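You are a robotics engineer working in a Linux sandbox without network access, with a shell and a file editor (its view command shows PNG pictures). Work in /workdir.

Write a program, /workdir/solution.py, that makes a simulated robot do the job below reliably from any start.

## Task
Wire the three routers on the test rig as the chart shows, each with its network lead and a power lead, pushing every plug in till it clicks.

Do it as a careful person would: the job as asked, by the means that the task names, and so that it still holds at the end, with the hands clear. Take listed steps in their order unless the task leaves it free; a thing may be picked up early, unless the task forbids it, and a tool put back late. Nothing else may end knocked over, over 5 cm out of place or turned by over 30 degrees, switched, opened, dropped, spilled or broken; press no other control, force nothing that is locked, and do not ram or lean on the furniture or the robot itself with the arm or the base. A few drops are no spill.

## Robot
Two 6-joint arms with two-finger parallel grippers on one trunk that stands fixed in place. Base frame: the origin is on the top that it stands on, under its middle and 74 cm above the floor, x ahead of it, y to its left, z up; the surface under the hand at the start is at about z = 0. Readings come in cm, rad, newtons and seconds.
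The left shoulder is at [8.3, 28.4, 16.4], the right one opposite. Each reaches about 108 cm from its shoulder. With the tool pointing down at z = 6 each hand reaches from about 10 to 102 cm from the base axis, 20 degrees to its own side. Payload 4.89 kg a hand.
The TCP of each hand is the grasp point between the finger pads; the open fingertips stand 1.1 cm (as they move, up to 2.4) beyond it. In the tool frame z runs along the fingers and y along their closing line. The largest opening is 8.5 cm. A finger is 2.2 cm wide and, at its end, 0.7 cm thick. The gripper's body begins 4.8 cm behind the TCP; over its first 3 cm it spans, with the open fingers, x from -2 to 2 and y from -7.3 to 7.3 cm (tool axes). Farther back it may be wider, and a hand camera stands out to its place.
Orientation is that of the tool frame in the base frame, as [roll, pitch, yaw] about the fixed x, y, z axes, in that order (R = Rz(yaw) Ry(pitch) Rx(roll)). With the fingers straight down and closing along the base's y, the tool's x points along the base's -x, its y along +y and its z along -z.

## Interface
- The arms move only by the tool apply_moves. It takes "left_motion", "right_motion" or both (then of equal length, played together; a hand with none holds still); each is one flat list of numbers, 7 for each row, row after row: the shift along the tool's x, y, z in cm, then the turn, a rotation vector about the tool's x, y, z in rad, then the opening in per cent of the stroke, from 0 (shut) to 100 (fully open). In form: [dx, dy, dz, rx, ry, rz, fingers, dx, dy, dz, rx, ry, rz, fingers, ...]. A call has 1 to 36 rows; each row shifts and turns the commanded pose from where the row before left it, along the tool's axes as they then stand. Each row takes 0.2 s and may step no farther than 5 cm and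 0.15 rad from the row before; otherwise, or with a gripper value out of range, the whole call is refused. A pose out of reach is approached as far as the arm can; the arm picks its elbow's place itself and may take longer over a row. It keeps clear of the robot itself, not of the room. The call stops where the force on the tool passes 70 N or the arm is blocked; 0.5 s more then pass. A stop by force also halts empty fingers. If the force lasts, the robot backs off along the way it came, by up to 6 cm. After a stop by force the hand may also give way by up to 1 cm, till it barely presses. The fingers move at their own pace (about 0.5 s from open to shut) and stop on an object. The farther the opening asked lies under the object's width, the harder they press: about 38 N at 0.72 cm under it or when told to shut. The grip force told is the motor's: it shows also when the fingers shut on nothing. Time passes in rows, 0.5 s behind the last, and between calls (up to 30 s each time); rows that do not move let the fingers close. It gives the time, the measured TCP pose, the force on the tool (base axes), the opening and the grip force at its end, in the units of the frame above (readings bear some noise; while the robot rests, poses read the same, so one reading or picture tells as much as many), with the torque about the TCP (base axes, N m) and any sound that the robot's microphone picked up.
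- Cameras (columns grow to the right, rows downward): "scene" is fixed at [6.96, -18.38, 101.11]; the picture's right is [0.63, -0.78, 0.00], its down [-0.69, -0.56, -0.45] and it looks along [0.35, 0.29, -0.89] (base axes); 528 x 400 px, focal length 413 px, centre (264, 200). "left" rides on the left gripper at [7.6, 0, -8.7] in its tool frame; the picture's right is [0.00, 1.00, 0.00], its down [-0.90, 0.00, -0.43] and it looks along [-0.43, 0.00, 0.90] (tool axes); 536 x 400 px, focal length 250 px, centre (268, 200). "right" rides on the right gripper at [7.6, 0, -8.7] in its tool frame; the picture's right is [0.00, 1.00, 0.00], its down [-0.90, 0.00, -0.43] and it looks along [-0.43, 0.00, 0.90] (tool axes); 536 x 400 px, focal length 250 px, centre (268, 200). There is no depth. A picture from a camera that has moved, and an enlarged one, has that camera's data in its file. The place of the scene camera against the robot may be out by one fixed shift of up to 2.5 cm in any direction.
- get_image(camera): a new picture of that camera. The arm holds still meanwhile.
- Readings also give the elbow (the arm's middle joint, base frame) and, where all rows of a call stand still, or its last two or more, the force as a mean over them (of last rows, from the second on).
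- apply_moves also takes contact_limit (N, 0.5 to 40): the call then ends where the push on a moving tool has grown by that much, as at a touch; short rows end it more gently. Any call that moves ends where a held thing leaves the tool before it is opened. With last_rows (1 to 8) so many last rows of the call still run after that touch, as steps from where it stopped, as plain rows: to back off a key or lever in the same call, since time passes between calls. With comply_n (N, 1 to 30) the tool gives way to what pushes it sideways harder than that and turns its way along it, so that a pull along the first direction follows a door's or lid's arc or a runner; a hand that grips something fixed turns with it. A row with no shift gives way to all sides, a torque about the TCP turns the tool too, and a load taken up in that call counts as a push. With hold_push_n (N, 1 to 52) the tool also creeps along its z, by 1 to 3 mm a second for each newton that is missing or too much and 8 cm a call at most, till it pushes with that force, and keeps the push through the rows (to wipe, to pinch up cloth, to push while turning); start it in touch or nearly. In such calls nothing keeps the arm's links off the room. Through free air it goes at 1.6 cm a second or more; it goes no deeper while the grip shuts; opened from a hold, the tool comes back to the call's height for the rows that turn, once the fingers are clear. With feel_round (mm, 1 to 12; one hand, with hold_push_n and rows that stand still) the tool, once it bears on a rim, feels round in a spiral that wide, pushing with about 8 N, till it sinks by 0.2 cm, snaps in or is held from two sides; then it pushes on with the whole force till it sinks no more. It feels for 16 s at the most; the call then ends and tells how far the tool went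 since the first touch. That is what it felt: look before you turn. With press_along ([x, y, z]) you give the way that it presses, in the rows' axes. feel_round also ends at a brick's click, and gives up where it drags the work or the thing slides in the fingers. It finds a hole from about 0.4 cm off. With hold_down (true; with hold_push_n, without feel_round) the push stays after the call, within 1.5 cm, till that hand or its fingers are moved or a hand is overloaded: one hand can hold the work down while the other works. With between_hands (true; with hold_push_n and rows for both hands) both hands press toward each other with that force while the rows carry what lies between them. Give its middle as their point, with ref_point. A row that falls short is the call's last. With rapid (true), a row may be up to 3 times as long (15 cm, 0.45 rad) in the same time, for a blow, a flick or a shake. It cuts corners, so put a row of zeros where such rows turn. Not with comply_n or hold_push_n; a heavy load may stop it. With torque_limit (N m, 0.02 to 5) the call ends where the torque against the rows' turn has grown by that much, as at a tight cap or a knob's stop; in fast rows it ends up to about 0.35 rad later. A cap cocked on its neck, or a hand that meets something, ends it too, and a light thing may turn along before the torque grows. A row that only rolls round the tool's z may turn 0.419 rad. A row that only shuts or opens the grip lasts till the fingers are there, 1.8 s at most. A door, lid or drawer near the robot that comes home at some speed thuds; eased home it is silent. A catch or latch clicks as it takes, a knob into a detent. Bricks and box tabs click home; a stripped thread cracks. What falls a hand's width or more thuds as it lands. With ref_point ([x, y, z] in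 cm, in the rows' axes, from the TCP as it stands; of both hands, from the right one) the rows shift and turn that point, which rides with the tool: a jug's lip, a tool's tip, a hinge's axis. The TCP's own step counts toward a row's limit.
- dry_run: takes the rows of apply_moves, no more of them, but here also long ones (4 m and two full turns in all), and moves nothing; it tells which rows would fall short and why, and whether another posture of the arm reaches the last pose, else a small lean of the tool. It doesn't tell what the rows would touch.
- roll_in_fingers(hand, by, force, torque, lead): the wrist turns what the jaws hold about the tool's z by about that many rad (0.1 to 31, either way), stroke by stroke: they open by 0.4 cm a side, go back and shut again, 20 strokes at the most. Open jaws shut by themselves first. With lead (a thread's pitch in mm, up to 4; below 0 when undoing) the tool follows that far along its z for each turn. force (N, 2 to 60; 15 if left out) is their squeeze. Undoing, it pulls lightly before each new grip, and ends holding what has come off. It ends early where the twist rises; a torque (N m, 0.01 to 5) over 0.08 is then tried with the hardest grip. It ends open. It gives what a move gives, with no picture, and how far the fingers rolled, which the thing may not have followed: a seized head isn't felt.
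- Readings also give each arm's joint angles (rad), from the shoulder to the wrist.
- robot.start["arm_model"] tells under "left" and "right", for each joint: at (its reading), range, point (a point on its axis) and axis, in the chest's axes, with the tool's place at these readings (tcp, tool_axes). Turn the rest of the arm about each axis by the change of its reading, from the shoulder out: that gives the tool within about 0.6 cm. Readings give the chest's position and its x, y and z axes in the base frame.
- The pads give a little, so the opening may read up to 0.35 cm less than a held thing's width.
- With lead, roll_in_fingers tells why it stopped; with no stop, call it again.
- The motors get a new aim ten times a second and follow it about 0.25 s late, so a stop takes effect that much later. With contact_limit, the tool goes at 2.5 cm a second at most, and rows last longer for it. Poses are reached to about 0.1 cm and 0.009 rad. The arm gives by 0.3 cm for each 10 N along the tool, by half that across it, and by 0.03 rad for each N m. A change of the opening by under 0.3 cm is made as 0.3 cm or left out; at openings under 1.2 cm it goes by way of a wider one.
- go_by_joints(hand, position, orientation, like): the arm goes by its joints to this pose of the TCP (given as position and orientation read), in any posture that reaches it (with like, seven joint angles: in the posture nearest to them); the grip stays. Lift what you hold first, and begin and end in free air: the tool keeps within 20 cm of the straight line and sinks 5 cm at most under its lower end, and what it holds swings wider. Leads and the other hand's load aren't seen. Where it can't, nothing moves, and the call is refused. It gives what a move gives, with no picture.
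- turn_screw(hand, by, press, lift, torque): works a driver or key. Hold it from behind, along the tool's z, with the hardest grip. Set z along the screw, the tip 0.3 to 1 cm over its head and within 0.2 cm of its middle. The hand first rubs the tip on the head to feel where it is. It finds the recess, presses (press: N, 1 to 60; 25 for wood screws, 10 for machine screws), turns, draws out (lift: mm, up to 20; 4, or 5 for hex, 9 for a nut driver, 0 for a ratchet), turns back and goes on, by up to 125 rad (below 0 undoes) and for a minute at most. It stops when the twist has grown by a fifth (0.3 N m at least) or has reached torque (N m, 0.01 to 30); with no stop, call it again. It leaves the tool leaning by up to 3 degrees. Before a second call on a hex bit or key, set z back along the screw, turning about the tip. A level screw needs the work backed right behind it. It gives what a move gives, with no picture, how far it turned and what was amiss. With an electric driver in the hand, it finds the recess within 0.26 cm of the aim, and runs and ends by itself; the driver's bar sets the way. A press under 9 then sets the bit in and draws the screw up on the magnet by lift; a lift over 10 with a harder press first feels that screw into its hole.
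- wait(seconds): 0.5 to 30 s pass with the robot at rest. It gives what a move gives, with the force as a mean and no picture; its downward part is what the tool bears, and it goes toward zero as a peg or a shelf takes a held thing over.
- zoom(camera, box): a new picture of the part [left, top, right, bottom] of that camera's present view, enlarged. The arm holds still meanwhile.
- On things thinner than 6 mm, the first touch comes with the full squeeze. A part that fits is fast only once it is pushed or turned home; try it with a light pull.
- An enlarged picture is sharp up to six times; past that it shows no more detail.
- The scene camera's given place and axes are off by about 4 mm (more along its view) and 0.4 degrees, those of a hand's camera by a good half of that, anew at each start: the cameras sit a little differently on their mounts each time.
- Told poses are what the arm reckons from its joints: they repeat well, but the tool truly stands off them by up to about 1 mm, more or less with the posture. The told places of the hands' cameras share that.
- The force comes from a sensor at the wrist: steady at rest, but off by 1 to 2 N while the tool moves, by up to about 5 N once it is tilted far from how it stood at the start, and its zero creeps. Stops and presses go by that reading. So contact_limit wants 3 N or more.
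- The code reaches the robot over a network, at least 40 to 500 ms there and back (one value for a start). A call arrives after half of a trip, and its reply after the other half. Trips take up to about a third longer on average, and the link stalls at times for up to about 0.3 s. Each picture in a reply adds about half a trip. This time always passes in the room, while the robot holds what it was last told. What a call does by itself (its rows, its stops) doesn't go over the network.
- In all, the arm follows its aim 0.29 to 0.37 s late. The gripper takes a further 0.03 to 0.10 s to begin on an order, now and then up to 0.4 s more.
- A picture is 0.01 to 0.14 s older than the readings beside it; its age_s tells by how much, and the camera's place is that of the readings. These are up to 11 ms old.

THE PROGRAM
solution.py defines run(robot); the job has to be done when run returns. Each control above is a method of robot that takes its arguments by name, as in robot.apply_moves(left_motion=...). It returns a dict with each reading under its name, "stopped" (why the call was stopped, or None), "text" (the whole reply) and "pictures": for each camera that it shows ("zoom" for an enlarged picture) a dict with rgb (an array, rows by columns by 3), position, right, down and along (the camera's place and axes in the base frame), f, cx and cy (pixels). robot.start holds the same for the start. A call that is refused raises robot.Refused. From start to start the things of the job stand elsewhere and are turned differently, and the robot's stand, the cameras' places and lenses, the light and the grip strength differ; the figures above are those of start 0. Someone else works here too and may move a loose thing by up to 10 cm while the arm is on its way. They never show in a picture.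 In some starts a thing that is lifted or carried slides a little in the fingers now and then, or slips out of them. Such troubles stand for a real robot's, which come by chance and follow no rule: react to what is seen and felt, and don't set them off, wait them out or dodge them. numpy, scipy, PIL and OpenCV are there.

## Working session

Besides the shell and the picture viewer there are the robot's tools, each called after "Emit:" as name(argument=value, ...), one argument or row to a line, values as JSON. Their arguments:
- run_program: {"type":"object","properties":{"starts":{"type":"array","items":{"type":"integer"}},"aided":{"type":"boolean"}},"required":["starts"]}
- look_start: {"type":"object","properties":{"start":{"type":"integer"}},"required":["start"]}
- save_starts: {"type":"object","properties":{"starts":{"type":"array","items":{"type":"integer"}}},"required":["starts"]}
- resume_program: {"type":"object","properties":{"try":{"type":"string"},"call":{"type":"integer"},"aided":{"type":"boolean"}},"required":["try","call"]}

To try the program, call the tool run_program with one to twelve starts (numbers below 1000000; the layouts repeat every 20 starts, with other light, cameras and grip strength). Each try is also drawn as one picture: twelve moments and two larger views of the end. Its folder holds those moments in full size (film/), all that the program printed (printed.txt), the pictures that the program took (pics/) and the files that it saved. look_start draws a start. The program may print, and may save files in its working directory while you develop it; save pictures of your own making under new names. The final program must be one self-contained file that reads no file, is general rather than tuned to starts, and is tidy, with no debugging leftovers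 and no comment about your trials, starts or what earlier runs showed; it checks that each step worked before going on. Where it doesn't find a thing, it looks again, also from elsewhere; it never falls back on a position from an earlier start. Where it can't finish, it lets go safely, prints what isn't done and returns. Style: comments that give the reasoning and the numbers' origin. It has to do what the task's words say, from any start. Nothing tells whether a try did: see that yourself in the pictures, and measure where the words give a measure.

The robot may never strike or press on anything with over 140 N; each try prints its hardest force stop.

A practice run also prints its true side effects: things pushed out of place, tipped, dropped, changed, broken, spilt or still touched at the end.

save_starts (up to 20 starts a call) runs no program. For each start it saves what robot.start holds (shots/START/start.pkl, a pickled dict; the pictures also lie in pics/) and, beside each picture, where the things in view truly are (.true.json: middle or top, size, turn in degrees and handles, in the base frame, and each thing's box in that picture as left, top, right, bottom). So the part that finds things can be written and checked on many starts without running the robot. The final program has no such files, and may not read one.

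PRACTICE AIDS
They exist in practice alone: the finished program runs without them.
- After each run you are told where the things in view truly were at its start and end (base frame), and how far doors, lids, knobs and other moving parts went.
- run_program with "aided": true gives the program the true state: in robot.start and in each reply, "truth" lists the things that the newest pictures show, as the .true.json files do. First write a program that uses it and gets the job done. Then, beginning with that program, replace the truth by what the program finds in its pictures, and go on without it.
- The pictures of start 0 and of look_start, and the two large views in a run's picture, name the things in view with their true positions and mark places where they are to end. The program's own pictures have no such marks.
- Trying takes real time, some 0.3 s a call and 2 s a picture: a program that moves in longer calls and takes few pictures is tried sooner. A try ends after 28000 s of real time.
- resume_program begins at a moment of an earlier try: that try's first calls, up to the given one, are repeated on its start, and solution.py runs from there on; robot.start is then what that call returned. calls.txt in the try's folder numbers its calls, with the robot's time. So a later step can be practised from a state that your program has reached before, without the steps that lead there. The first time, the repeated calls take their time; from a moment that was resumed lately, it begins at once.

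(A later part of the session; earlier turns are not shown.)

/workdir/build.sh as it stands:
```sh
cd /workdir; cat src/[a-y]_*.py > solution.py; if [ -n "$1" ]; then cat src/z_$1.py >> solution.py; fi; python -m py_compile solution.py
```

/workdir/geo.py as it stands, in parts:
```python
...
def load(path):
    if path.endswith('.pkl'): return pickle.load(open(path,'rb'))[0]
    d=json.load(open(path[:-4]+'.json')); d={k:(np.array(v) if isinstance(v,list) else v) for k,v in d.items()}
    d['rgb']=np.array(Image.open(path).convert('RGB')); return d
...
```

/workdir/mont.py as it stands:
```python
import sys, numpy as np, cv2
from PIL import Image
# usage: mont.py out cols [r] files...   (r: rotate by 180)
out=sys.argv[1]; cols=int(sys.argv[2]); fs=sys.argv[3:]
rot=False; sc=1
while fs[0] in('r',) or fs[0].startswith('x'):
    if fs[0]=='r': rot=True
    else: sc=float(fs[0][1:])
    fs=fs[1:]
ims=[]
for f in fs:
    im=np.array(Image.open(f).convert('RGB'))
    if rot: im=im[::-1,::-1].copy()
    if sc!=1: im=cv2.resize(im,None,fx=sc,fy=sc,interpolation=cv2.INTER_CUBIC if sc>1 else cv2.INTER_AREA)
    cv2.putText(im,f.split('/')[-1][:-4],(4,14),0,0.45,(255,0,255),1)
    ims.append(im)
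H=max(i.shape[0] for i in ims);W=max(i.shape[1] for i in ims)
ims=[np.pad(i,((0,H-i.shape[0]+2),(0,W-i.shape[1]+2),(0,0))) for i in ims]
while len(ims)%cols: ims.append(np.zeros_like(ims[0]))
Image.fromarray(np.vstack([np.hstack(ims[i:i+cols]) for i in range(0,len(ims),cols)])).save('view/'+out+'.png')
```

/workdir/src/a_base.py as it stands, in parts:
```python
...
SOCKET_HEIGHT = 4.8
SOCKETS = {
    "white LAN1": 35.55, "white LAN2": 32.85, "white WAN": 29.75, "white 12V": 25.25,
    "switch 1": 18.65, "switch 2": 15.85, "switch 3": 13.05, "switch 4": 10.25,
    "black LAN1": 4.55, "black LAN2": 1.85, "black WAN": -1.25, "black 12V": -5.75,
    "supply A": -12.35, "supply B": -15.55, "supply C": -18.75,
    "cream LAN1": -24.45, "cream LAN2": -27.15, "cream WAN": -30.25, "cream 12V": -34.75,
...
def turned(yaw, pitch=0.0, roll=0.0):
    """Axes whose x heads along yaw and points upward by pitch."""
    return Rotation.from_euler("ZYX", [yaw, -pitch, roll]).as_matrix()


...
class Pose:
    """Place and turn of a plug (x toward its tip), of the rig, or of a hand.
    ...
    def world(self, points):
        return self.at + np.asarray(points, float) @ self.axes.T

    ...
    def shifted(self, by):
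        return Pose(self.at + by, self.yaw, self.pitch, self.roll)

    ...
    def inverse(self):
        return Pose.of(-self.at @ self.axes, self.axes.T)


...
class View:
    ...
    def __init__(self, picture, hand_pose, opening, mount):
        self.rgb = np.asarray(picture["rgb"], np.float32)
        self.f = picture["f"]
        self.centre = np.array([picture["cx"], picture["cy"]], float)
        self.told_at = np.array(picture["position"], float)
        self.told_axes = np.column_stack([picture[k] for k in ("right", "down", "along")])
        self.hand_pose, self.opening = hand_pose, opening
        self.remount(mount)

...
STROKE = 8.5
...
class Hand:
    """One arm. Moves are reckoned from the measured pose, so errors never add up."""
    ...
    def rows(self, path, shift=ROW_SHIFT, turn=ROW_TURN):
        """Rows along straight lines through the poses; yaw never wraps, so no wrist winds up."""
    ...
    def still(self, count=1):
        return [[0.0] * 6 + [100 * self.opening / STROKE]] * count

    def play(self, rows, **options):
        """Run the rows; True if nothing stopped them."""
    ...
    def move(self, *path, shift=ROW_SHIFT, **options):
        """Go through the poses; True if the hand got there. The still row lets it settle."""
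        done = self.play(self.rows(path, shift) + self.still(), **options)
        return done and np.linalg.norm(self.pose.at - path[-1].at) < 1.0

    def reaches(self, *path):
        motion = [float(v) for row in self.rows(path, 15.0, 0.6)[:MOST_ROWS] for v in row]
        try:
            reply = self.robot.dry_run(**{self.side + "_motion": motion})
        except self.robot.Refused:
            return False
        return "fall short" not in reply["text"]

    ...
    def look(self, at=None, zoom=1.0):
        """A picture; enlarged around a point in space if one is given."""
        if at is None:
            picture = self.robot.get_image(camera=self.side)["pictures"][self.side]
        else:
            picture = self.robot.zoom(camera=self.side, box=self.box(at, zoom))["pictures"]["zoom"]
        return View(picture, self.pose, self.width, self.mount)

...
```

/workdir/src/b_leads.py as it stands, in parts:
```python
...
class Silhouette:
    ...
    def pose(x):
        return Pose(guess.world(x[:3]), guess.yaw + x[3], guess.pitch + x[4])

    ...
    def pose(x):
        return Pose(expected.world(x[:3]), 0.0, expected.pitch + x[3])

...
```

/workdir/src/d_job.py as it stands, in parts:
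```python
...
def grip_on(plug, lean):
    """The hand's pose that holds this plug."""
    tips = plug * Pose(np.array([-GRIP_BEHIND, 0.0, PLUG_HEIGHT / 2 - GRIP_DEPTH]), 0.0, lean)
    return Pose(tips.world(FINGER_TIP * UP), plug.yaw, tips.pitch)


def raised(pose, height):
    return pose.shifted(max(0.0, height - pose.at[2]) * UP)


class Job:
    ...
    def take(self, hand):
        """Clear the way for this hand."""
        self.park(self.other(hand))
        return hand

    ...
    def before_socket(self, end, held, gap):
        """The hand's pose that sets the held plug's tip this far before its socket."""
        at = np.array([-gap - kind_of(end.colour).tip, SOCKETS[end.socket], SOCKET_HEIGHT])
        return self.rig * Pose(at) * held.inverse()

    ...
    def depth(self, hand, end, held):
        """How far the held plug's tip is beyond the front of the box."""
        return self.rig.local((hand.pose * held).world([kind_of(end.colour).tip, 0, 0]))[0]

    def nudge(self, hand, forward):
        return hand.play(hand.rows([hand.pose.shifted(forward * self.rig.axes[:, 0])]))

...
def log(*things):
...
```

```bash
cd /workdir && cat > resume_head.py <<'E'


import pickle


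def resumed(robot, start, rig, mounts):
    first = pickle.load(open(f"/workdir/shots/{start}/start.pkl", "rb"))
    now = robot.start
    robot.start = first
    job = Job(robot)
    for hand, mount in zip(job.hands, mounts):
        hand.note(now)
        hand.mount = np.array(mount) * [1, 1, 1, .001, .001, .001]
        hand.opening = STROKE if hand.width > 3 else 0.0
    job.rig = Pose(np.array([rig[0], rig[1], 0.0]), np.radians(rig[2]))
    old = Hand.note
    def note(self, reply):
        old(self, reply)
        self.reply = reply
        self.torque = np.array(reply[self.side + "_wrist_torque"])
    Hand.note = note
    return job
E
cat resume_head.py > src/z_exp.py; cat >> src/z_exp.py <<'E'


def run(robot):
    job = resumed(robot, 13, (39.66, -12.70, 0.48), [[0.13, 0.05, 0.40, -0.03, -0.70, 1.47], [0.20, -0.19, 0.22, -0.48, -0.32, 0.48]])
    hand, end = job.right, job.ends["switch 1"]
    held = Pose(np.array([0.39, 0.02, -2.25]), 0, 0.06)
    def show(tag):
        p = job.rig.inverse() * hand.pose * held
        log(tag, p.world([2.55, 0, 0]) - [0, SOCKETS[end.socket], SOCKET_HEIGHT], np.array([p.yaw, p.pitch, p.roll]) * 100, hand.force, hand.torque * 100, hand.width, hand.reply["right_grip_force"], hand.snapped,
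            [l for l in hand.reply["text"].splitlines() if l.startswith("heard")])
    hand.play(hand.still(2)); show("start")
    hand.look((hand.pose * held).at, 3.0)
    for k in range(9):
        job.nudge(hand, 0.25 if k < 2 else 0.1); show("push")
        if hand.snapped: break
    hand.look((hand.pose * held).at, 3.0)
    if not hand.snapped:
        for d in ([0, 0, 0.1], [0, 0, 0.1], [0, 0, 0.1], [0, 0, 0.1], [0, 0, -0.2], [0, 0, -0.2], [0, 0, -0.2], [0,0,0.2], [0, 0.15, 0], [0, -0.3, 0]):
            hand.play(hand.rows([hand.pose.shifted(np.array(d))])); show(str(d))
            if hand.snapped: break
    hand.look((hand.pose * held).at, 3.0)
    for k in range(8):
        job.nudge(hand, -0.25); show("pull")
        if hand.force[0] > 8: break
    hand.look((hand.pose * held).at, 3.0)
E
sh build.sh exp
```

```text
(no output)
```

Emit:
resume_program(
  try="019_start13",
  call=55,
)

```text
start 13: the program ran to its end; ended at 137 s after 20 calls; force stops 0; side effects: rig yellow lead b is still touched; picture: runs/020_start13/film.png
truly, at the start (base frame, cm): yellow network lead middle [33.0, 0.1, 1.7]; yellow network plug middle [32.9, 17.4, 2.0], turned 1.0 degrees; yellow network plug middle [33.2, -17.1, 2.0], turned -179.0 degrees; green network lead middle [30.0, -19.9, 1.7]; green network plug middle [29.8, -1.1, 2.0], turned 1.0 degrees; green network plug middle [30.2, -38.6, 2.0], turned -179.0 degrees; red network lead middle [26.8, -12.9, 1.7]; red network plug middle [26.5, 16.8, 2.0], turned 1.0 degrees; red network plug middle [27.0, -42.7, 2.0], turned -179.0 degrees; black power lead middle [23.4, -7.9, 1.6]; black power plug middle [23.3, 18.1, 2.0], turned 1.0 degrees; black power plug middle [23.7, -34.0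, 2.0], turned -179.0 degrees; black power lead middle [20.3, -18.0, 1.6]; black power plug middle [20.1, 8.1, 2.0], turned 1.0 degrees; black power plug middle [20.6, -44.1, 2.0], turned -179.0 degrees; black power lead middle [17.3, -11.0, 1.6]
truly, at the end (base frame, cm): yellow network lead middle [27.6, 9.7, 3.4]; yellow network plug middle [33.6, 20.1, 2.3], turned -51.0 degrees; yellow network plug middle [38.1, 5.9, 4.9], turned -90.0 degrees; green network lead middle [30.0, -19.9, 1.7]; green network plug middle [29.8, -1.1, 2.0], turned 1.0 degrees; green network plug middle [30.2, -38.6, 2.0], turned -180.0 degrees; red network lead middle [26.8, -12.9, 1.7]; red network plug middle [26.5, 16.9, 2.0], turned 0.0 degrees; red network plug middle [27.0, -42.7, 2.0], turned -180.0 degrees; black power lead middle [23.4, -7.9, 1.6]; black power plug middle [23.3, 18.1, 2.0], turned 1.0 degrees; black power plug middle [23.7, -34.0, 2.0], turned -180.0 degrees; black power lead middle [20.3, -18.0, 1.6]; black power plug middle [20.6, -44.1, 2.0], turned -180.0 degrees; black power lead middle [17.3, -11.0, 1.6]; black power plug middle [17.5, -37.1, 2.0], turned -180.0 degrees
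start [0.85 0.03 -0.03] [-0.27 -1.30 -0.16] [-0.30 -0.60 0.10] [7.00 -5.00 0.00] 1.49 35.70 False []
push [0.85 0.03 -0.03] [-0.07 -1.80 -0.16] [-6.70 1.10 1.20] [4.00 1.00 2.00] 1.49 36.60 False []
push [0.86 0.03 -0.04] [-0.36 -2.70 -0.36] [-15.40 -2.50 3.10] [7.00 20.00 -6.00] 1.49 35.80 False []
push [0.89 0.02 -0.02] [-0.34 -2.90 -0.56] [-18.30 -3.70 3.40] [6.00 23.00 -9.00] 1.49 36.10 False []
push [0.91 0.02 -0.03] [-0.16 -3.10 -0.36] [-19.00 -0.80 3.10] [6.00 27.00 -2.00] 1.49 35.80 False []
push [0.94 0.03 -0.05] [-0.16 -3.30 -0.36] [-21.60 -1.90 3.70] [9.00 28.00 -4.00] 1.49 36.10 False []
push [0.98 0.05 -0.06] [-0.06 -3.60 -0.36] [-24.20 -2.40 4.30] [5.00 34.00 -7.00] 1.49 35.80 False []
push [1.14 0.06 -0.06] [0.04 -2.90 -0.36] [-20.10 -1.60 2.40] [-1.00 19.00 -1.00] 1.49 35.70 False []
push [1.18 0.06 -0.06] [0.04 -3.00 -0.36] [-22.70 -1.40 3.60] [0.00 14.00 0.00] 1.49 35.60 False []
push [1.22 0.06 -0.05] [0.04 -3.20 -0.36] [-26.00 -2.60 4.10] [5.00 14.00 -1.00] 1.49 35.70 False []
[0, 0, 0.1] [1.38 0.04 -0.06] [0.05 -3.20 -0.46] [-20.60 -1.10 1.40] [-1.00 21.00 1.00] 1.49 36.00 True ['heard: snap']
pull [1.38 0.04 -0.05] [0.06 -2.70 -0.56] [-13.20 -0.90 -0.20] [-2.00 14.00 1.00] 1.49 36.00 True []
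pull [1.38 0.04 -0.05] [0.13 -2.20 -0.16] [-7.00 1.10 -1.80] [3.00 2.00 5.00] 1.49 36.00 True []
pull [1.38 0.03 -0.04] [-0.17 -1.50 -0.16] [3.00 1.60 -6.10] [7.00 -11.00 6.00] 1.49 35.90 True []
pull [1.32 0.02 -0.02] [-0.18 -1.20 0.06] [7.80 2.90 -6.90] [4.00 -10.00 9.00] 1.49 35.70 True []
pull [1.10 -0.01 -0.03] [-0.27 -0.60 -0.16] [8.10 0.00 -6.50] [5.00 -9.00 2.00] 1.49 35.60 True []
```

```bash
cd /workdir && ls runs/020_start13/pics | grep zoom.png | tail -4; python mont.py view/a.png 3 r $(ls runs/020_start13/pics/*zoom.png | tail -4) runs/019_start13/pics/065_zoom.png runs/019_start13/pics/082_zoom.png
```

```text
075_zoom.png
086_zoom.png
089_zoom.png
095_zoom.pngTraceback (most recent call last):
  File "/workdir/mont.py", line 20, in <module>
    Image.fromarray(np.vstack([np.hstack(ims[i:i+cols]) for i in range(0,len(ims),cols)])).save('view/'+out+'.png')
    ~~~~~~~~~~~~~~~~~~~~~~~~~~~~~~~~~~~~~~~~~~~~~~~~~~~~~~~~~~~~~~~~~~~~~~~~~~~~~~~~~~~~~~~~~~~^^^^^^^^^^^^^^^^^^^^
    fp = builtins.open(filename, "w+b")
FileNotFoundError: [Errno 2] No such file or directory: 'view/view/a.png.png'
```

View /workdir/view/a.png

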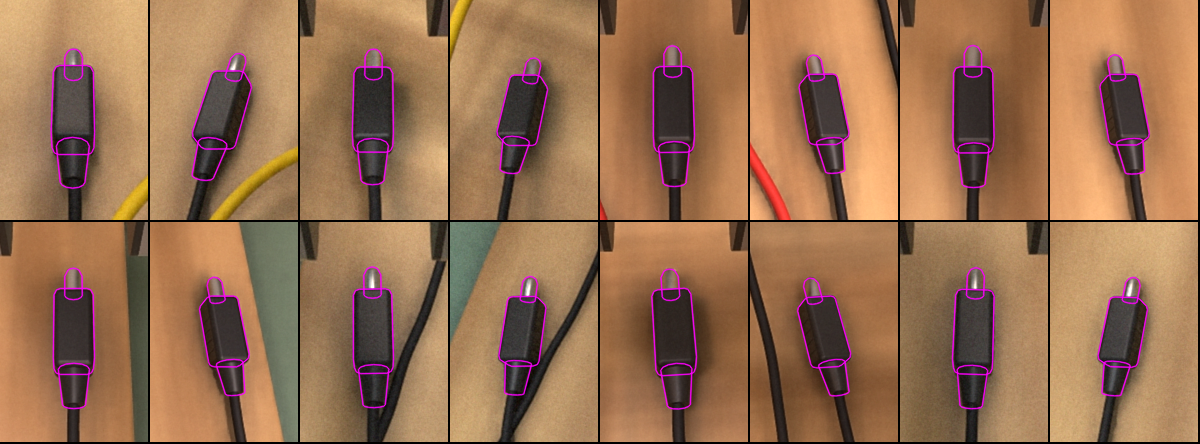

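```bash
cd /workdir && python mont.py a 3 r $(ls runs/020_start13/pics/*zoom.png | tail -4) runs/019_start13/pics/065_zoom.png runs/019_start13/pics/082_zoom.png
```

```text
(no output)
```

View /workdir/view/a.png

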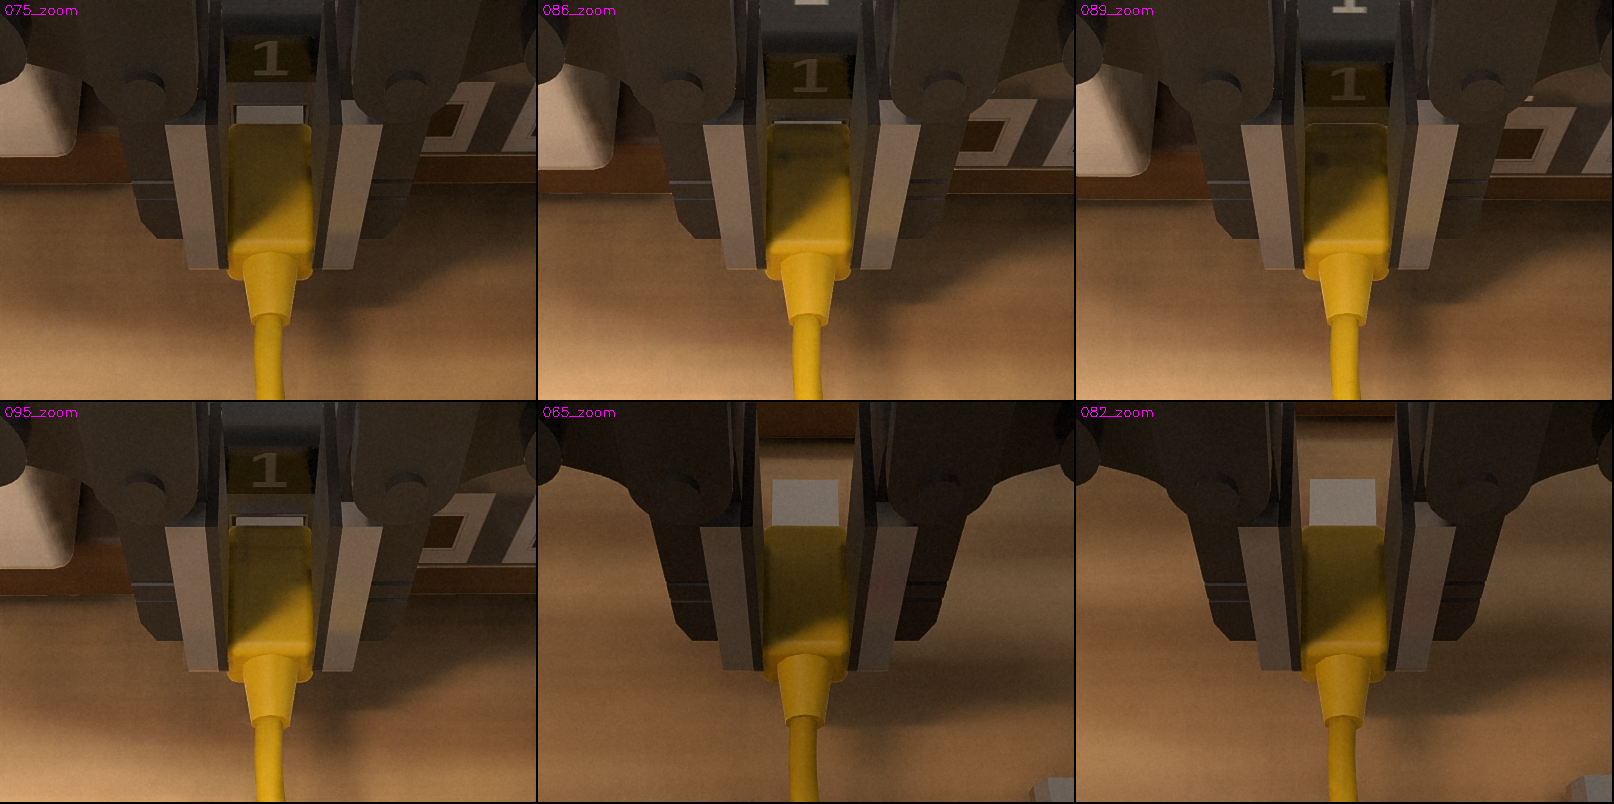

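```bash
cd /workdir && cat resume_head.py > src/z_exp.py; cat >> src/z_exp.py <<'E'


def run(robot):
    job = resumed(robot, 13, (39.66, -12.70, 0.48), [[0.13, 0.05, 0.40, -0.03, -0.70, 1.47], [0.20, -0.19, 0.22, -0.48, -0.32, 0.48]])
    hand, end = job.right, job.ends["switch 1"]
    tip = Pose(np.array([0.39, 0.02, -2.25]), 0, 0.06).world([2.55, 0, 0])
    for pitch, dz, yaw in [(0.06, 0, 0), (0.03, 0, 0), (0, 0, 0), (-0.03, 0, 0), (-0.06, 0, 0), (-0.1, 0, 0), (0.0, 0.1, 0), (0.0, -0.1, 0), (0.0, 0.2, 0), (0.06, 0.1, 0), (0.06, -0.1, 0), (0, 0, 0.04), (0, 0, -0.04), (-0.03, 0.1, 0)]:
        held = Pose(tip - [0, 0, dz] - turned(yaw, pitch) @ [2.55, 0, 0], yaw, pitch)
        for gap in (1.1, 0.5):
            hand.move(job.before_socket(end, held, gap))
        hand.snapped = False
        hand.move(job.before_socket(end, held, -1.3), shift=0.1, contact_limit=11.0)
        out = [(round(job.depth(hand, end, held), 2),)]
        for k in range(14):
            push = -hand.force[0]
            if hand.snapped or push > 26: break
            job.nudge(hand, 0.25 if push < 8 else 0.1)
            out.append((round(job.depth(hand, end, held), 2), *hand.force.round().astype(int).tolist()))
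        print(pitch, dz, yaw, round(hand.pose.pitch, 3), hand.snapped, " ".join(str([float(v) if i == 0 else v for i, v in enumerate(o)]) for o in out))
        hand.move(job.before_socket(end, held, 0.5), shift=0.2)
E
sh build.sh exp
```

```text
(no output)
```

Emit:
resume_program(
  try="019_start13",
  call=54,
)

```text
start 13: the program ran to its end; ended at 344 s after 150 calls; force stops 0; side effects: rig yellow lead b is still touched; picture: runs/021_start13/film.png
truly, at the start (base frame, cm): yellow network lead middle [33.0, 0.1, 1.7]; yellow network plug middle [32.9, 17.4, 2.0], turned 1.0 degrees; yellow network plug middle [33.2, -17.1, 2.0], turned -179.0 degrees; green network lead middle [30.0, -19.9, 1.7]; green network plug middle [29.8, -1.1, 2.0], turned 1.0 degrees; green network plug middle [30.2, -38.6, 2.0], turned -179.0 degrees; red network lead middle [26.8, -12.9, 1.7]; red network plug middle [26.5, 16.8, 2.0], turned 1.0 degrees; red network plug middle [27.0, -42.7, 2.0], turned -179.0 degrees; black power lead middle [23.4, -7.9, 1.6]; black power plug middle [23.3, 18.1, 2.0], turned 1.0 degrees; black power plug middle [23.7, -34.0, 2.0], turned -179.0 degrees; black power lead middle [20.3, -18.0, 1.6]; black power plug middle [20.1, 8.1, 2.0], turned 1.0 degrees; black power plug middle [20.6, -44.1, 2.0], turned -179.0 degrees; black power lead middle [17.3, -11.0, 1.6]
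truly, at the end (base frame, cm): yellow network lead middle [26.7, 9.8, 3.0]; yellow network plug middle [33.4, 19.7, 2.1], turned -54.0 degrees; yellow network plug middle [36.9, 5.9, 4.7], turned -90.0 degrees; green network lead middle [29.9, -20.0, 1.7]; green network plug middle [29.5, -1.2, 2.0], turned 1.0 degrees; green network plug middle [30.1, -38.7, 2.0], turned -180.0 degrees; red network lead middle [26.5, -12.8, 1.7]; red network plug middle [25.9, 16.9, 2.0], turned 0.0 degrees; red network plug middle [26.9, -42.6, 2.0], turned -179.0 degrees; black power lead middle [23.3, -8.0, 1.6]; black power plug middle [22.9, 18.0, 2.0], turned 2.0 degrees; black power plug middle [23.6, -34.1, 2.0], turned -179.0 degrees; black power lead middle [20.2, -18.1, 1.7]; black power plug middle [20.6, -44.2, 2.0], turned -179.0 degrees; black power lead middle [17.1, -11.1, 1.7]; black power plug middle [17.5, -37.2, 2.0], turned -180.0 degrees
0.06 0 0 -0.08 True [0.9] [0.89, -5, -2, 2] [0.89, -11, -1, 3] [0.89, -14, -1, 4] [0.93, -16, -2, 4] [0.97, -20, -1, 4] [0.95, -20, 0, 4] [1.37, -13, 0, 2]
0.03 0 0 -0.054 True [0.92] [0.9, -6, -2, 1] [0.91, -12, -1, 2] [0.94, -14, -2, 3] [1.22, -8, -2, 1]
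0 0 0 -0.004 True [0.82] [0.82, -6, -2, 2] [0.89, -11, -1, 3] [0.94, -14, -1, 3] [0.96, -15, -2, 4] [1.21, -11, -2, 3] [1.39, -9, 0, 2]
-0.03 0 0 0.015 True [0.45] [0.46, -7, 1, 2] [0.7, -7, 0, 1] [0.79, -14, -2, 3] [0.82, -15, -2, 3] [0.86, -18, -1, 3] [0.89, -19, 0, 4] [0.92, -21, -1, 4] [0.94, -21, -1, 4] [1.0, -24, -2, 5] [1.38, -16, -1, 2]
-0.06 0 0 0.037 False [0.51] [0.51, -7, 1, 4] [0.68, -7, 0, 2] [0.71, -16, -2, 6] [0.72, -18, -3, 7] [0.74, -21, -2, 7] [0.78, -24, -2, 8] [0.8, -24, -2, 7] [0.82, -26, -3, 8]
-0.1 0 0 0.078 False [-0.21] [-0.2, -5, -2, 4] [-0.19, -12, -1, 5] [-0.18, -15, -2, 6] [-0.01, -12, -2, 5] [0.02, -15, -2, 6] [0.14, -13, -2, 6] [0.18, -16, -3, 6] [0.2, -17, -3, 7] [0.21, -20, -4, 7] [0.21, -23, -2, 8] [0.23, -26, -3, 8]
0.0 0.1 0 -0.011 True [0.43] [0.42, -7, -2, -2] [0.48, -15, -2, 0] [0.5, -15, -2, 0] [0.86, -8, -2, -1]
0.0 -0.1 0 -0.003 True [0.37] [0.37, -8, 0, 4] [0.45, -14, -3, 6] [0.46, -16, -3, 6] [0.86, -8, -1, 4]
0.0 0.2 0 -0.007 True [0.45] [0.45, -6, -2, -4] [0.45, -12, -1, -3] [0.49, -14, -2, -2] [0.83, -8, 0, -3]
0.06 0.1 0 -0.08 False [0.24] [0.25, -8, 0, 4] [0.25, -16, 1, 6] [0.27, -17, 1, 6] [0.28, -19, 0, 6] [0.31, -22, -1, 7] [0.34, -24, -1, 8] [0.36, -28, -2, 9]
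0.06 -0.1 0 -0.08 False [-0.23] [-0.09, -5, 0, 5] [0.24, -2, -1, 5] [0.34, -9, -2, 7] [0.37, -12, -2, 7] [0.38, -12, -2, 7] [0.39, -14, -3, 8] [0.43, -17, -4, 9] [0.45, -17, -3, 6] [0.49, -20, -2, 9] [0.5, -23, -1, 7] [0.52, -26, -2, 8] [0.52, -28, -3, 8]
0 0 0.04 -0.002 True [-0.16] [-0.12, -4, 0, 3] [0.25, -4, -1, 5] [0.35, -7, -1, 4] [0.44, -11, -2, 5] [0.46, -12, -3, 6] [0.53, -14, -1, 6] [0.56, -16, -1, 6] [0.9, -9, -2, 5]
0 0 -0.04 -0.003 True [0.46] [0.44, -8, 0, 3] [0.51, -15, -3, 5] [0.52, -16, -3, 6] [0.88, -9, -2, 5]
-0.03 0.1 0 0.021 True [0.49] [0.49, -6, -1, -1] [0.5, -15, -1, 1] [0.51, -15, -1, 1] [0.75, -13, -2, 3] [0.95, -11, -2, 0]
```

```bash
cd /workdir && grep -vE "^  push|^  eased" runs/019_start13/printed.txt | sed 's/np.float32//g' | cut -c1-230 | sed -n 200,232p; grep -v -E "s (apply_moves|dry_run|zoom|get_image)$" runs/019_start13/calls.txt | head
```

```text
  towed [-0.05 0.06 0.59] 0.24 [0.40 -0.90 0.80] None
survey cream 12V 0 0 {'switch 1': (-7.9, 5.9, -40), 'supply A': (-26.0, 3.2, -145), 'black 12V': (-22.1, 42.8, 150), 'supply B': (-19.9, 13.2, -165), 'supply C': (-22.4, 28.2, 80), 'cream 12V': (-37.5, 17.4, 90)}
tow cream 12V left [-24.30 17.69 3.80] 1.49 -> [-8.38 28.06 3.80] 0.59
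  down [-0.02 -0.05 0.06] [0.50 -0.60 0.20]
  pinch 0.24 [0.30 -0.60 0.70]
  towed [-0.03 0.03 0.68] 0.24 [1.70 0.10 2.40] None
survey cream 12V 1 0 {'switch 1': (-7.9, 5.9, -40), 'supply A': (-25.2, -7.1, -90), 'black 12V': (-22.4, 43.3, 160), 'supply B': (-26.0, 6.7, -140), 'supply C': (-18.9, 14.0, -180), 'cream 12V': (-24.7, 1.9, 80)}
no tow
survey cream 12V 2 0 {'switch 1': (-7.9, 5.9, -40), 'supply A': (-25.2, -7.3, -90), 'black 12V': (-22.4, 43.4, 160), 'supply B': (-26.0, 6.7, -140), 'supply C': (-18.9, 14.0, -180), 'cream 12V': None}
survey cream 12V 3 1 {'switch 1': (-7.9, 5.9, -40), 'supply A': (-25.3, -7.3, -90), 'black 12V': (-22.4, 43.4, 160), 'supply B': (-26.0, 6.7, -140), 'supply C': (-18.9, 14.0, -180), 'cream 12V': None}
tow cream 12V left [-10.68 36.00 3.80] -1.08 -> [-7.22 17.32 3.80] -1.38
  down [0.08 -0.04 0.23] [0.60 -0.20 1.30]
  pinch 0.84 [0.70 0.10 0.30]
survey cream 12V 4 1 {'switch 1': (-7.9, 5.9, -40), 'supply A': (-25.2, -7.2, -90), 'black 12V': (-21.9, 43.4, 165), 'supply B': (-26.0, 6.7, -140), 'supply C': (-18.9, 14.0, -180), 'cream 12V': (-24.6, 1.7, 80)}
no tow
survey cream 12V 5 1 {'switch 1': (-7.9, 5.9, -40), 'supply A': (-25.2, -7.2, -90), 'black 12V': (-22.2, 43.1, 160), 'supply B': (-26.2, 6.5, -140), 'supply C': (-18.9, 14.0, -180), 'cream 12V': (-24.6, 1.5, 80)}
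no tow
survey supply C 0 0 {'switch 1': (-7.9, 5.9, -40), 'supply A': (-25.2, -7.3, -90), 'black 12V': (-22.4, 43.4, 160), 'supply B': (-26.2, 6.5, -140), 'supply C': (-18.9, 14.0, -180), 'cream 12V': (-24.6, 1.7, 80)}
close supply C left 0.00 [20.72 1.08 2.00] -3.14 -> [20.67 1.12 2.03] -3.22 0.00 score 8.59 6.11 [(0.85702837), (0.88246787)]
down [-0.11 -7.91 11.04] [17.00 -0.70 2.90] None
survey supply C 1 2 {'switch 1': (-7.8, 5.9, -40), 'supply A': (-25.0, -7.6, -95), 'black 12V': None, 'supply B': None, 'supply C': (-9.9, 14.9, -125), 'cream 12V': (-24.5, -0.5, 85)}
no tow
survey supply C 2 2 {'switch 1': (-7.9, 5.9, -40), 'supply A': (-24.8, -7.5, -90), 'black 12V': (-21.8, 40.8, -5), 'supply B': None, 'supply C': None, 'cream 12V': (-24.5, -0.3, 85)}
no tow
survey supply C 3 2 {'switch 1': (-7.8, 5.8, -45), 'supply A': (-25.0, -7.4, -95), 'black 12V': (-21.8, 41.0, -40), 'supply B': None, 'supply C': (-18.6, 14.0, -180), 'cream 12V': (-24.5, -0.2, 85)}
no tow
survey supply C 4 2 {'switch 1': (-8.1, 6.1, -45), 'supply A': (-24.9, -6.4, -95), 'black 12V': (-21.7, 40.8, -40), 'supply B': None, 'supply C': (-18.6, 14.0, -180), 'cream 12V': (-24.5, 0.5, 90)}
no tow
survey supply C 5 2 {'switch 1': (-8.1, 6.1, -45), 'supply A': (-24.8, -5.5, -95), 'black 12V': (-21.7, 41.1, -35), 'supply B': None, 'supply C': (-18.6, 14.0, -180), 'cream 12V': (-24.5, 0.6, 85)}
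no tow
survey black 12V 0 0 {'switch 1': (-8.3, 6.2, -45), 'supply A': None, 'black 12V': (-22.5, 41.8, 155), 'supply B': (-24.5, -3.6, -90), 'supply C': (-18.6, 14.0, -180), 'cream 12V': (-24.5, -0.1, 85)}
no tow
survey black 12V 1 0 {'switch 1': (-8.3, 6.5, -40), 'supply A': None, 'black 12V': (-22.4, 41.6, 160), 'supply B': (-24.5, -3.3, -90), 'supply C': (-18.6, 14.0, -180), 'cream 12V': (-24.5, 0.2, 85)}
```

```bash
cd /workdir && cat t4.py | head -60; ls runs/019_start13/pics | grep -E "left.png|right.png" | sort -n | tr '\n' ' '
```

```text
from dev import *
import re,time
P='runs/017_start18/pics/'; rig=S.Pose(np.array([44.38,6.3,0]),0)
M={'left':[-0.04,0.18,0.40,-.00399,.00114,-.00076],'right':[.07,-.01,.52,-.00379,.00334,.00123]}
Z=sorted(glob.glob(P+'*_zoom.png')); k=0; ims=[]; hs=[]
num=lambda t:[float(x) for x in re.findall(r'-?\d+\.\d+',t)]
for l in open(P+'../printed.txt'):
    if l.startswith('close'):
        w=l.split(); side=w[3]; n=num(l); g=S.Pose(np.array(n[1:4]),n[4])
        col=[c for c,_,a,b in S.CHART if ' '.join(w[1:3]) in(a,b)][0]
        t=time.time()
        sils=[S.Silhouette(view(f,M[side],S.kind_of(col).width+1.1),rig,col,g) for f in (Z[k+1],Z[k])]; k+=2
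        p,sc=S.lying_pose(sils,g); q,sc2=S.lying_pose(sils,S.Pose(g.at,g.yaw+np.pi))
        print(w[1:4],p.at,round(p.yaw,2),round(p.pitch,2),round(sc,1),round(sc2,1),[round(float(s.share(p)),2) for s in sils],round(time.time()-t,1))
        if col=='black': ims+=[crop(overlay(s,p),s,p,110) for s in sils]
    if l.startswith('held'):
        n=num(l); e=S.Pose(np.array(n[:3]),0,n[3]); v=view(Z[k],M[side],S.kind_of(col).width); k+=2
        t=time.time(); s=S.Silhouette(v,rig,col,v.hand_pose*e,0.8); h=S.held_pose(s,e)
        print('     held',h.at-e.at,round(h.pitch-e.pitch,2),round(s.score(v.hand_pose*h),2),round(s.score(v.hand_pose*e),2),round(time.time()-t,1))
        hs.append(crop(overlay(s,v.hand_pose*h),s,v.hand_pose*h,150)[:,20:-20])
save('a',tile(ims,8)); save('b',tile(hs,7))
000_left.png 000_right.png 008_left.png 012_right.png 014_right.png 017_right.png 019_right.png 022_right.png 024_right.png 027_right.png 031_left.png 034_left.png 036_left.png 039_left.png 041_left.png 044_left.png 046_left.png 049_right.png 091_left.png 094_right.png 120_left.png 122_right.png 141_left.png 143_right.png 161_left.png 163_right.png 181_left.png 183_right.png 201_left.png 203_right.png 238_left.png 241_right.png 289_left.png 291_right.png 352_left.png 354_right.png 389_left.png 391_right.png 426_left.png 428_right.png 431_left.png 433_right.png 463_left.png 465_right.png 477_left.png 480_right.png 491_left.png 493_right.png 520_left.png 522_right.png 551_left.png 553_right.png 570_left.png 572_right.png 635_left.png 637_right.png 665_left.png 667_right.png 695_left.png 698_right.png 715_left.png 717_right.png 725_left.png 727_right.png 736_left.png 738_right.png 749_left.png 751_right.png 759_left.png 761_right.png 770_left.png 772_right.png 797_left.png 799_right.png 811_left.png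 813_right.png 827_left.png 829_right.png 855_left.png 857_right.png 873_left.png 875_right.png 886_left.png 888_right.png 913_left.png 915_right.png 942_left.png 944_right.png 946_left.png 948_right.png 958_left.png 960_right.png 986_left.png 988_right.png 1013_left.png 1015_right.png 1040_left.png 1042_right.png 1060_left.png 1062_right.png 1080_left.png 1082_right.png 1100_left.png 1103_right.png 1121_left.png 1123_right.png 1141_left.png 1143_right.png 1161_left.png 1163_right.png 1181_left.png 1183_right.png 1201_left.png 1204_right.png 1222_left.png 1224_right.png 1242_left.png 1244_right.png 1262_left.png 1264_right.png 
```

```bash
cd /workdir && P=runs/019_start13/pics; python mont.py a 4 r $P/520_left.png $P/522_right.png $P/551_left.png $P/553_right.png $P/570_left.png $P/572_right.png $P/715_left.png $P/717_right.png $P/736_left.png $P/738_right.png $P/749_left.png $P/751_right.png
```

```text
(no output)
```

View /workdir/view/a.png

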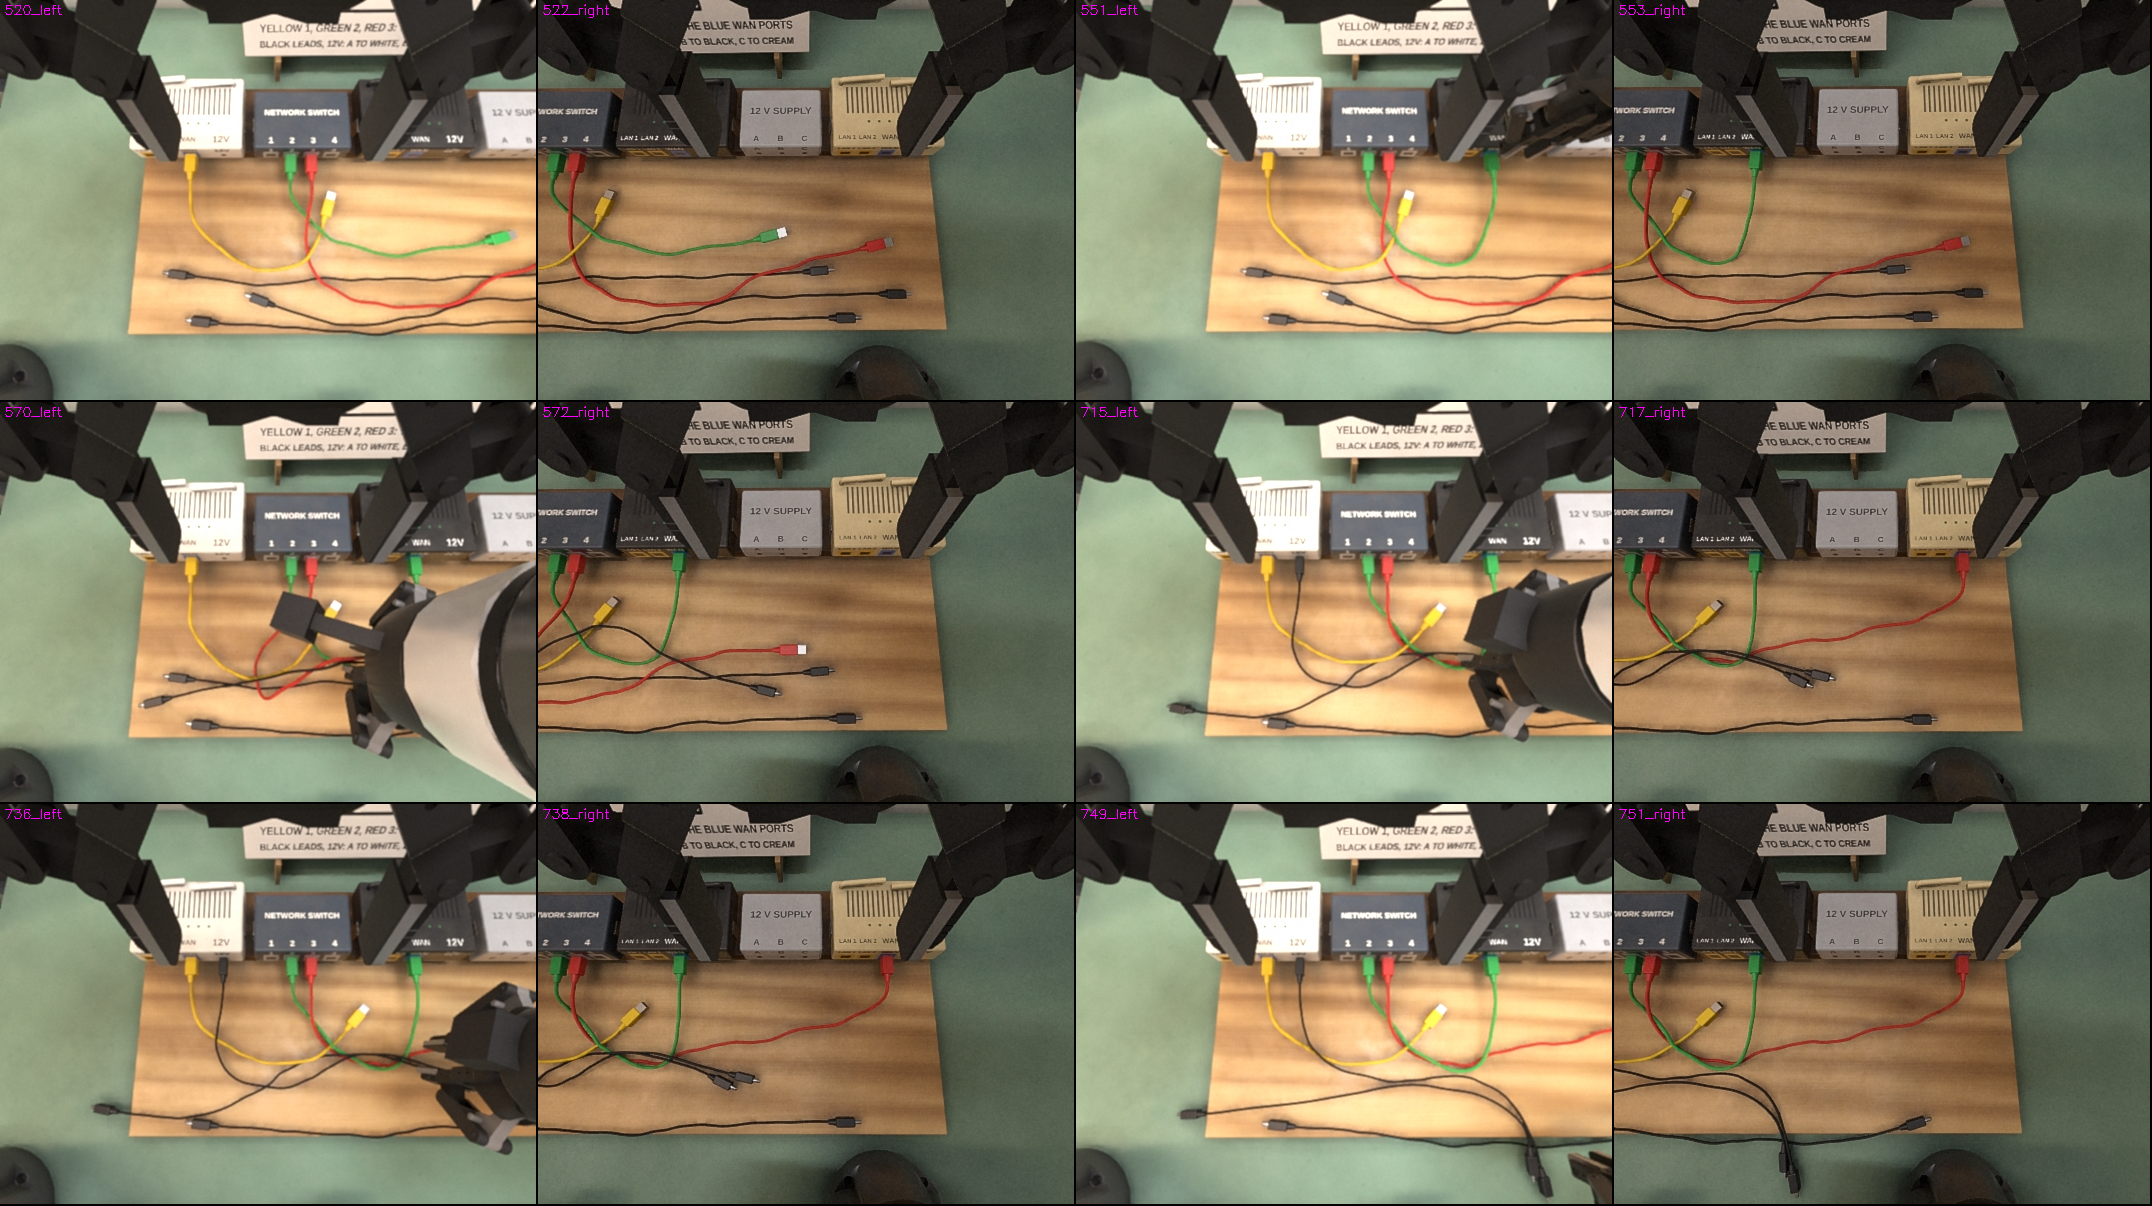

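```bash
cd /workdir && cat > src/z_reach.py <<'E'


def run(robot):
    job = Job(robot)
    for hand in job.hands:
        hand.move(raised(hand.pose, 37.0))
    hand = job.right
    job.take(hand)
    s = hand.sign
    hand.opening = 2.2
    hand.move(Pose(np.array([33.0, s * 18.0, 20.0])))
    for x in (17.3, 20.3, 22.6, 25.6):
        out = []
        for lean in (0.3, 0.45, 0.6, 0.75, 0.9):
            lims = []
            for z in (0, 7):
                good, bad = -20.0, -52.0
                for _ in range(6):
                    mid = (good + bad) / 2
                    g = grip_on(Pose(np.array([x, mid, 2.0 + z]), -1.57), lean)
                    if hand.reaches(raised(g, 12), g):
                        good = mid
                    else:
                        bad = mid
                lims.append(round(good, 1))
            out.append(lims)
        print(hand.side, x, out)
    for at in ([20.6, -44.1, 2], [17.5, -37.1, 2], [20.6, -35.3, 2]):
      for lean in (0.45, 0.75):
        g = grip_on(Pose(np.array(at, float), -1.57), lean)
        motion = [float(v) for row in hand.rows([raised(g, 12), g], 15.0, 0.6) for v in row]
        print(robot.dry_run(right_motion=motion)["text"][:900])
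E
sh build.sh reach
```

```text
(no output)
```

Emit:
run_program(
  starts=[13],
)

```text
start 13: the program ran to its end; ended at 99 s after 250 calls; force stops 0; side effects: none; picture: runs/022_start13/film.png
truly, at the start (base frame, cm): yellow network lead middle [33.0, 0.1, 1.7]; yellow network plug middle [32.9, 17.4, 2.0], turned 1.0 degrees; yellow network plug middle [33.2, -17.1, 2.0], turned -179.0 degrees; green network lead middle [30.0, -19.9, 1.7]; green network plug middle [29.8, -1.1, 2.0], turned 1.0 degrees; green network plug middle [30.2, -38.6, 2.0], turned -179.0 degrees; red network lead middle [26.8, -12.9, 1.7]; red network plug middle [26.5, 16.8, 2.0], turned 1.0 degrees; red network plug middle [27.0, -42.7, 2.0], turned -179.0 degrees; black power lead middle [23.4, -7.9, 1.6]; black power plug middle [23.3, 18.1, 2.0], turned 1.0 degrees; black power plug middle [23.7, -34.0, 2.0], turned -179.0 degrees; black power lead middle [20.3, -18.0, 1.6]; black power plug middle [20.1, 8.1, 2.0], turned 1.0 degrees; black power plug middle [20.6, -44.1, 2.0], turned -179.0 degrees; black power lead middle [17.3, -11.0, 1.6]
truly, at the end (base frame, cm): yellow network lead middle [33.0, 0.1, 1.7]; yellow network plug middle [32.9, 17.4, 2.0], turned 1.0 degrees; yellow network plug middle [33.2, -17.1, 2.0], turned -179.0 degrees; green network lead middle [30.0, -19.9, 1.7]; green network plug middle [29.8, -1.1, 2.0], turned 1.0 degrees; green network plug middle [30.2, -38.6, 2.0], turned -179.0 degrees; red network lead middle [26.8, -12.9, 1.7]; red network plug middle [26.5, 16.8, 2.0], turned 1.0 degrees; red network plug middle [27.0, -42.7, 2.0], turned -179.0 degrees; black power lead middle [23.4, -7.9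, 1.6]; black power plug middle [23.3, 18.1, 2.0], turned 1.0 degrees; black power plug middle [23.7, -34.0, 2.0], turned -179.0 degrees; black power lead middle [20.3, -18.0, 1.6]; black power plug middle [20.6, -44.1, 2.0], turned -179.0 degrees; black power lead middle [17.3, -11.0, 1.6]; black power plug middle [17.5, -37.1, 2.0], turned -179.0 degrees
right 17.3 [[-30.0, -32.5], [-33.0, -37.0], [-36.0, -38.5], [-37.0, -40.0], [-37.5, -41.0]]
right 20.3 [[-31.5, -37.0], [-34.5, -41.0], [-37.0, -43.0], [-39.0, -44.0], [-41.5, -45.0]]
right 22.6 [[-33.0, -44.0], [-35.5, -45.0], [-38.0, -44.5], [-40.0, -45.0], [-42.5, -46.0]]
right 25.6 [[-35.5, -51.5], [-38.0, -48.5], [-40.0, -47.0], [-42.0, -47.5], [-44.0, -47.5]]
right hand would fall short: row 4, 5 (row 4: the arm would meet the robot's body; short by 1.2 cm and 0.07 rad; no clear posture reaches the last pose from here; it does with the tool turned by [0.0, 0.471, -0.227] rad about the base axes)
right hand would fall short: row 5 (row 5: the arm would meet the robot's body; short by 6.8 cm and 0.0 rad; another posture of the arm reaches the last pose)
right hand would fall short: row 5 (row 5: the arm would meet the robot's body; short by 4.0 cm and 0.0 rad; no clear posture reaches the last pose from here; it does with the tool turned by [0.0, 0.227, -0.122] rad about the base axes)
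every row is in reach
right hand would fall short: row 5 (row 5: the arm would meet the robot's body; short by 0.9 cm and 0.0 rad; no clear posture reaches the last pose from here; it does with the tool turned by [0.0, 0.227, -0.122] rad about the base axes)
every row is in reach
```

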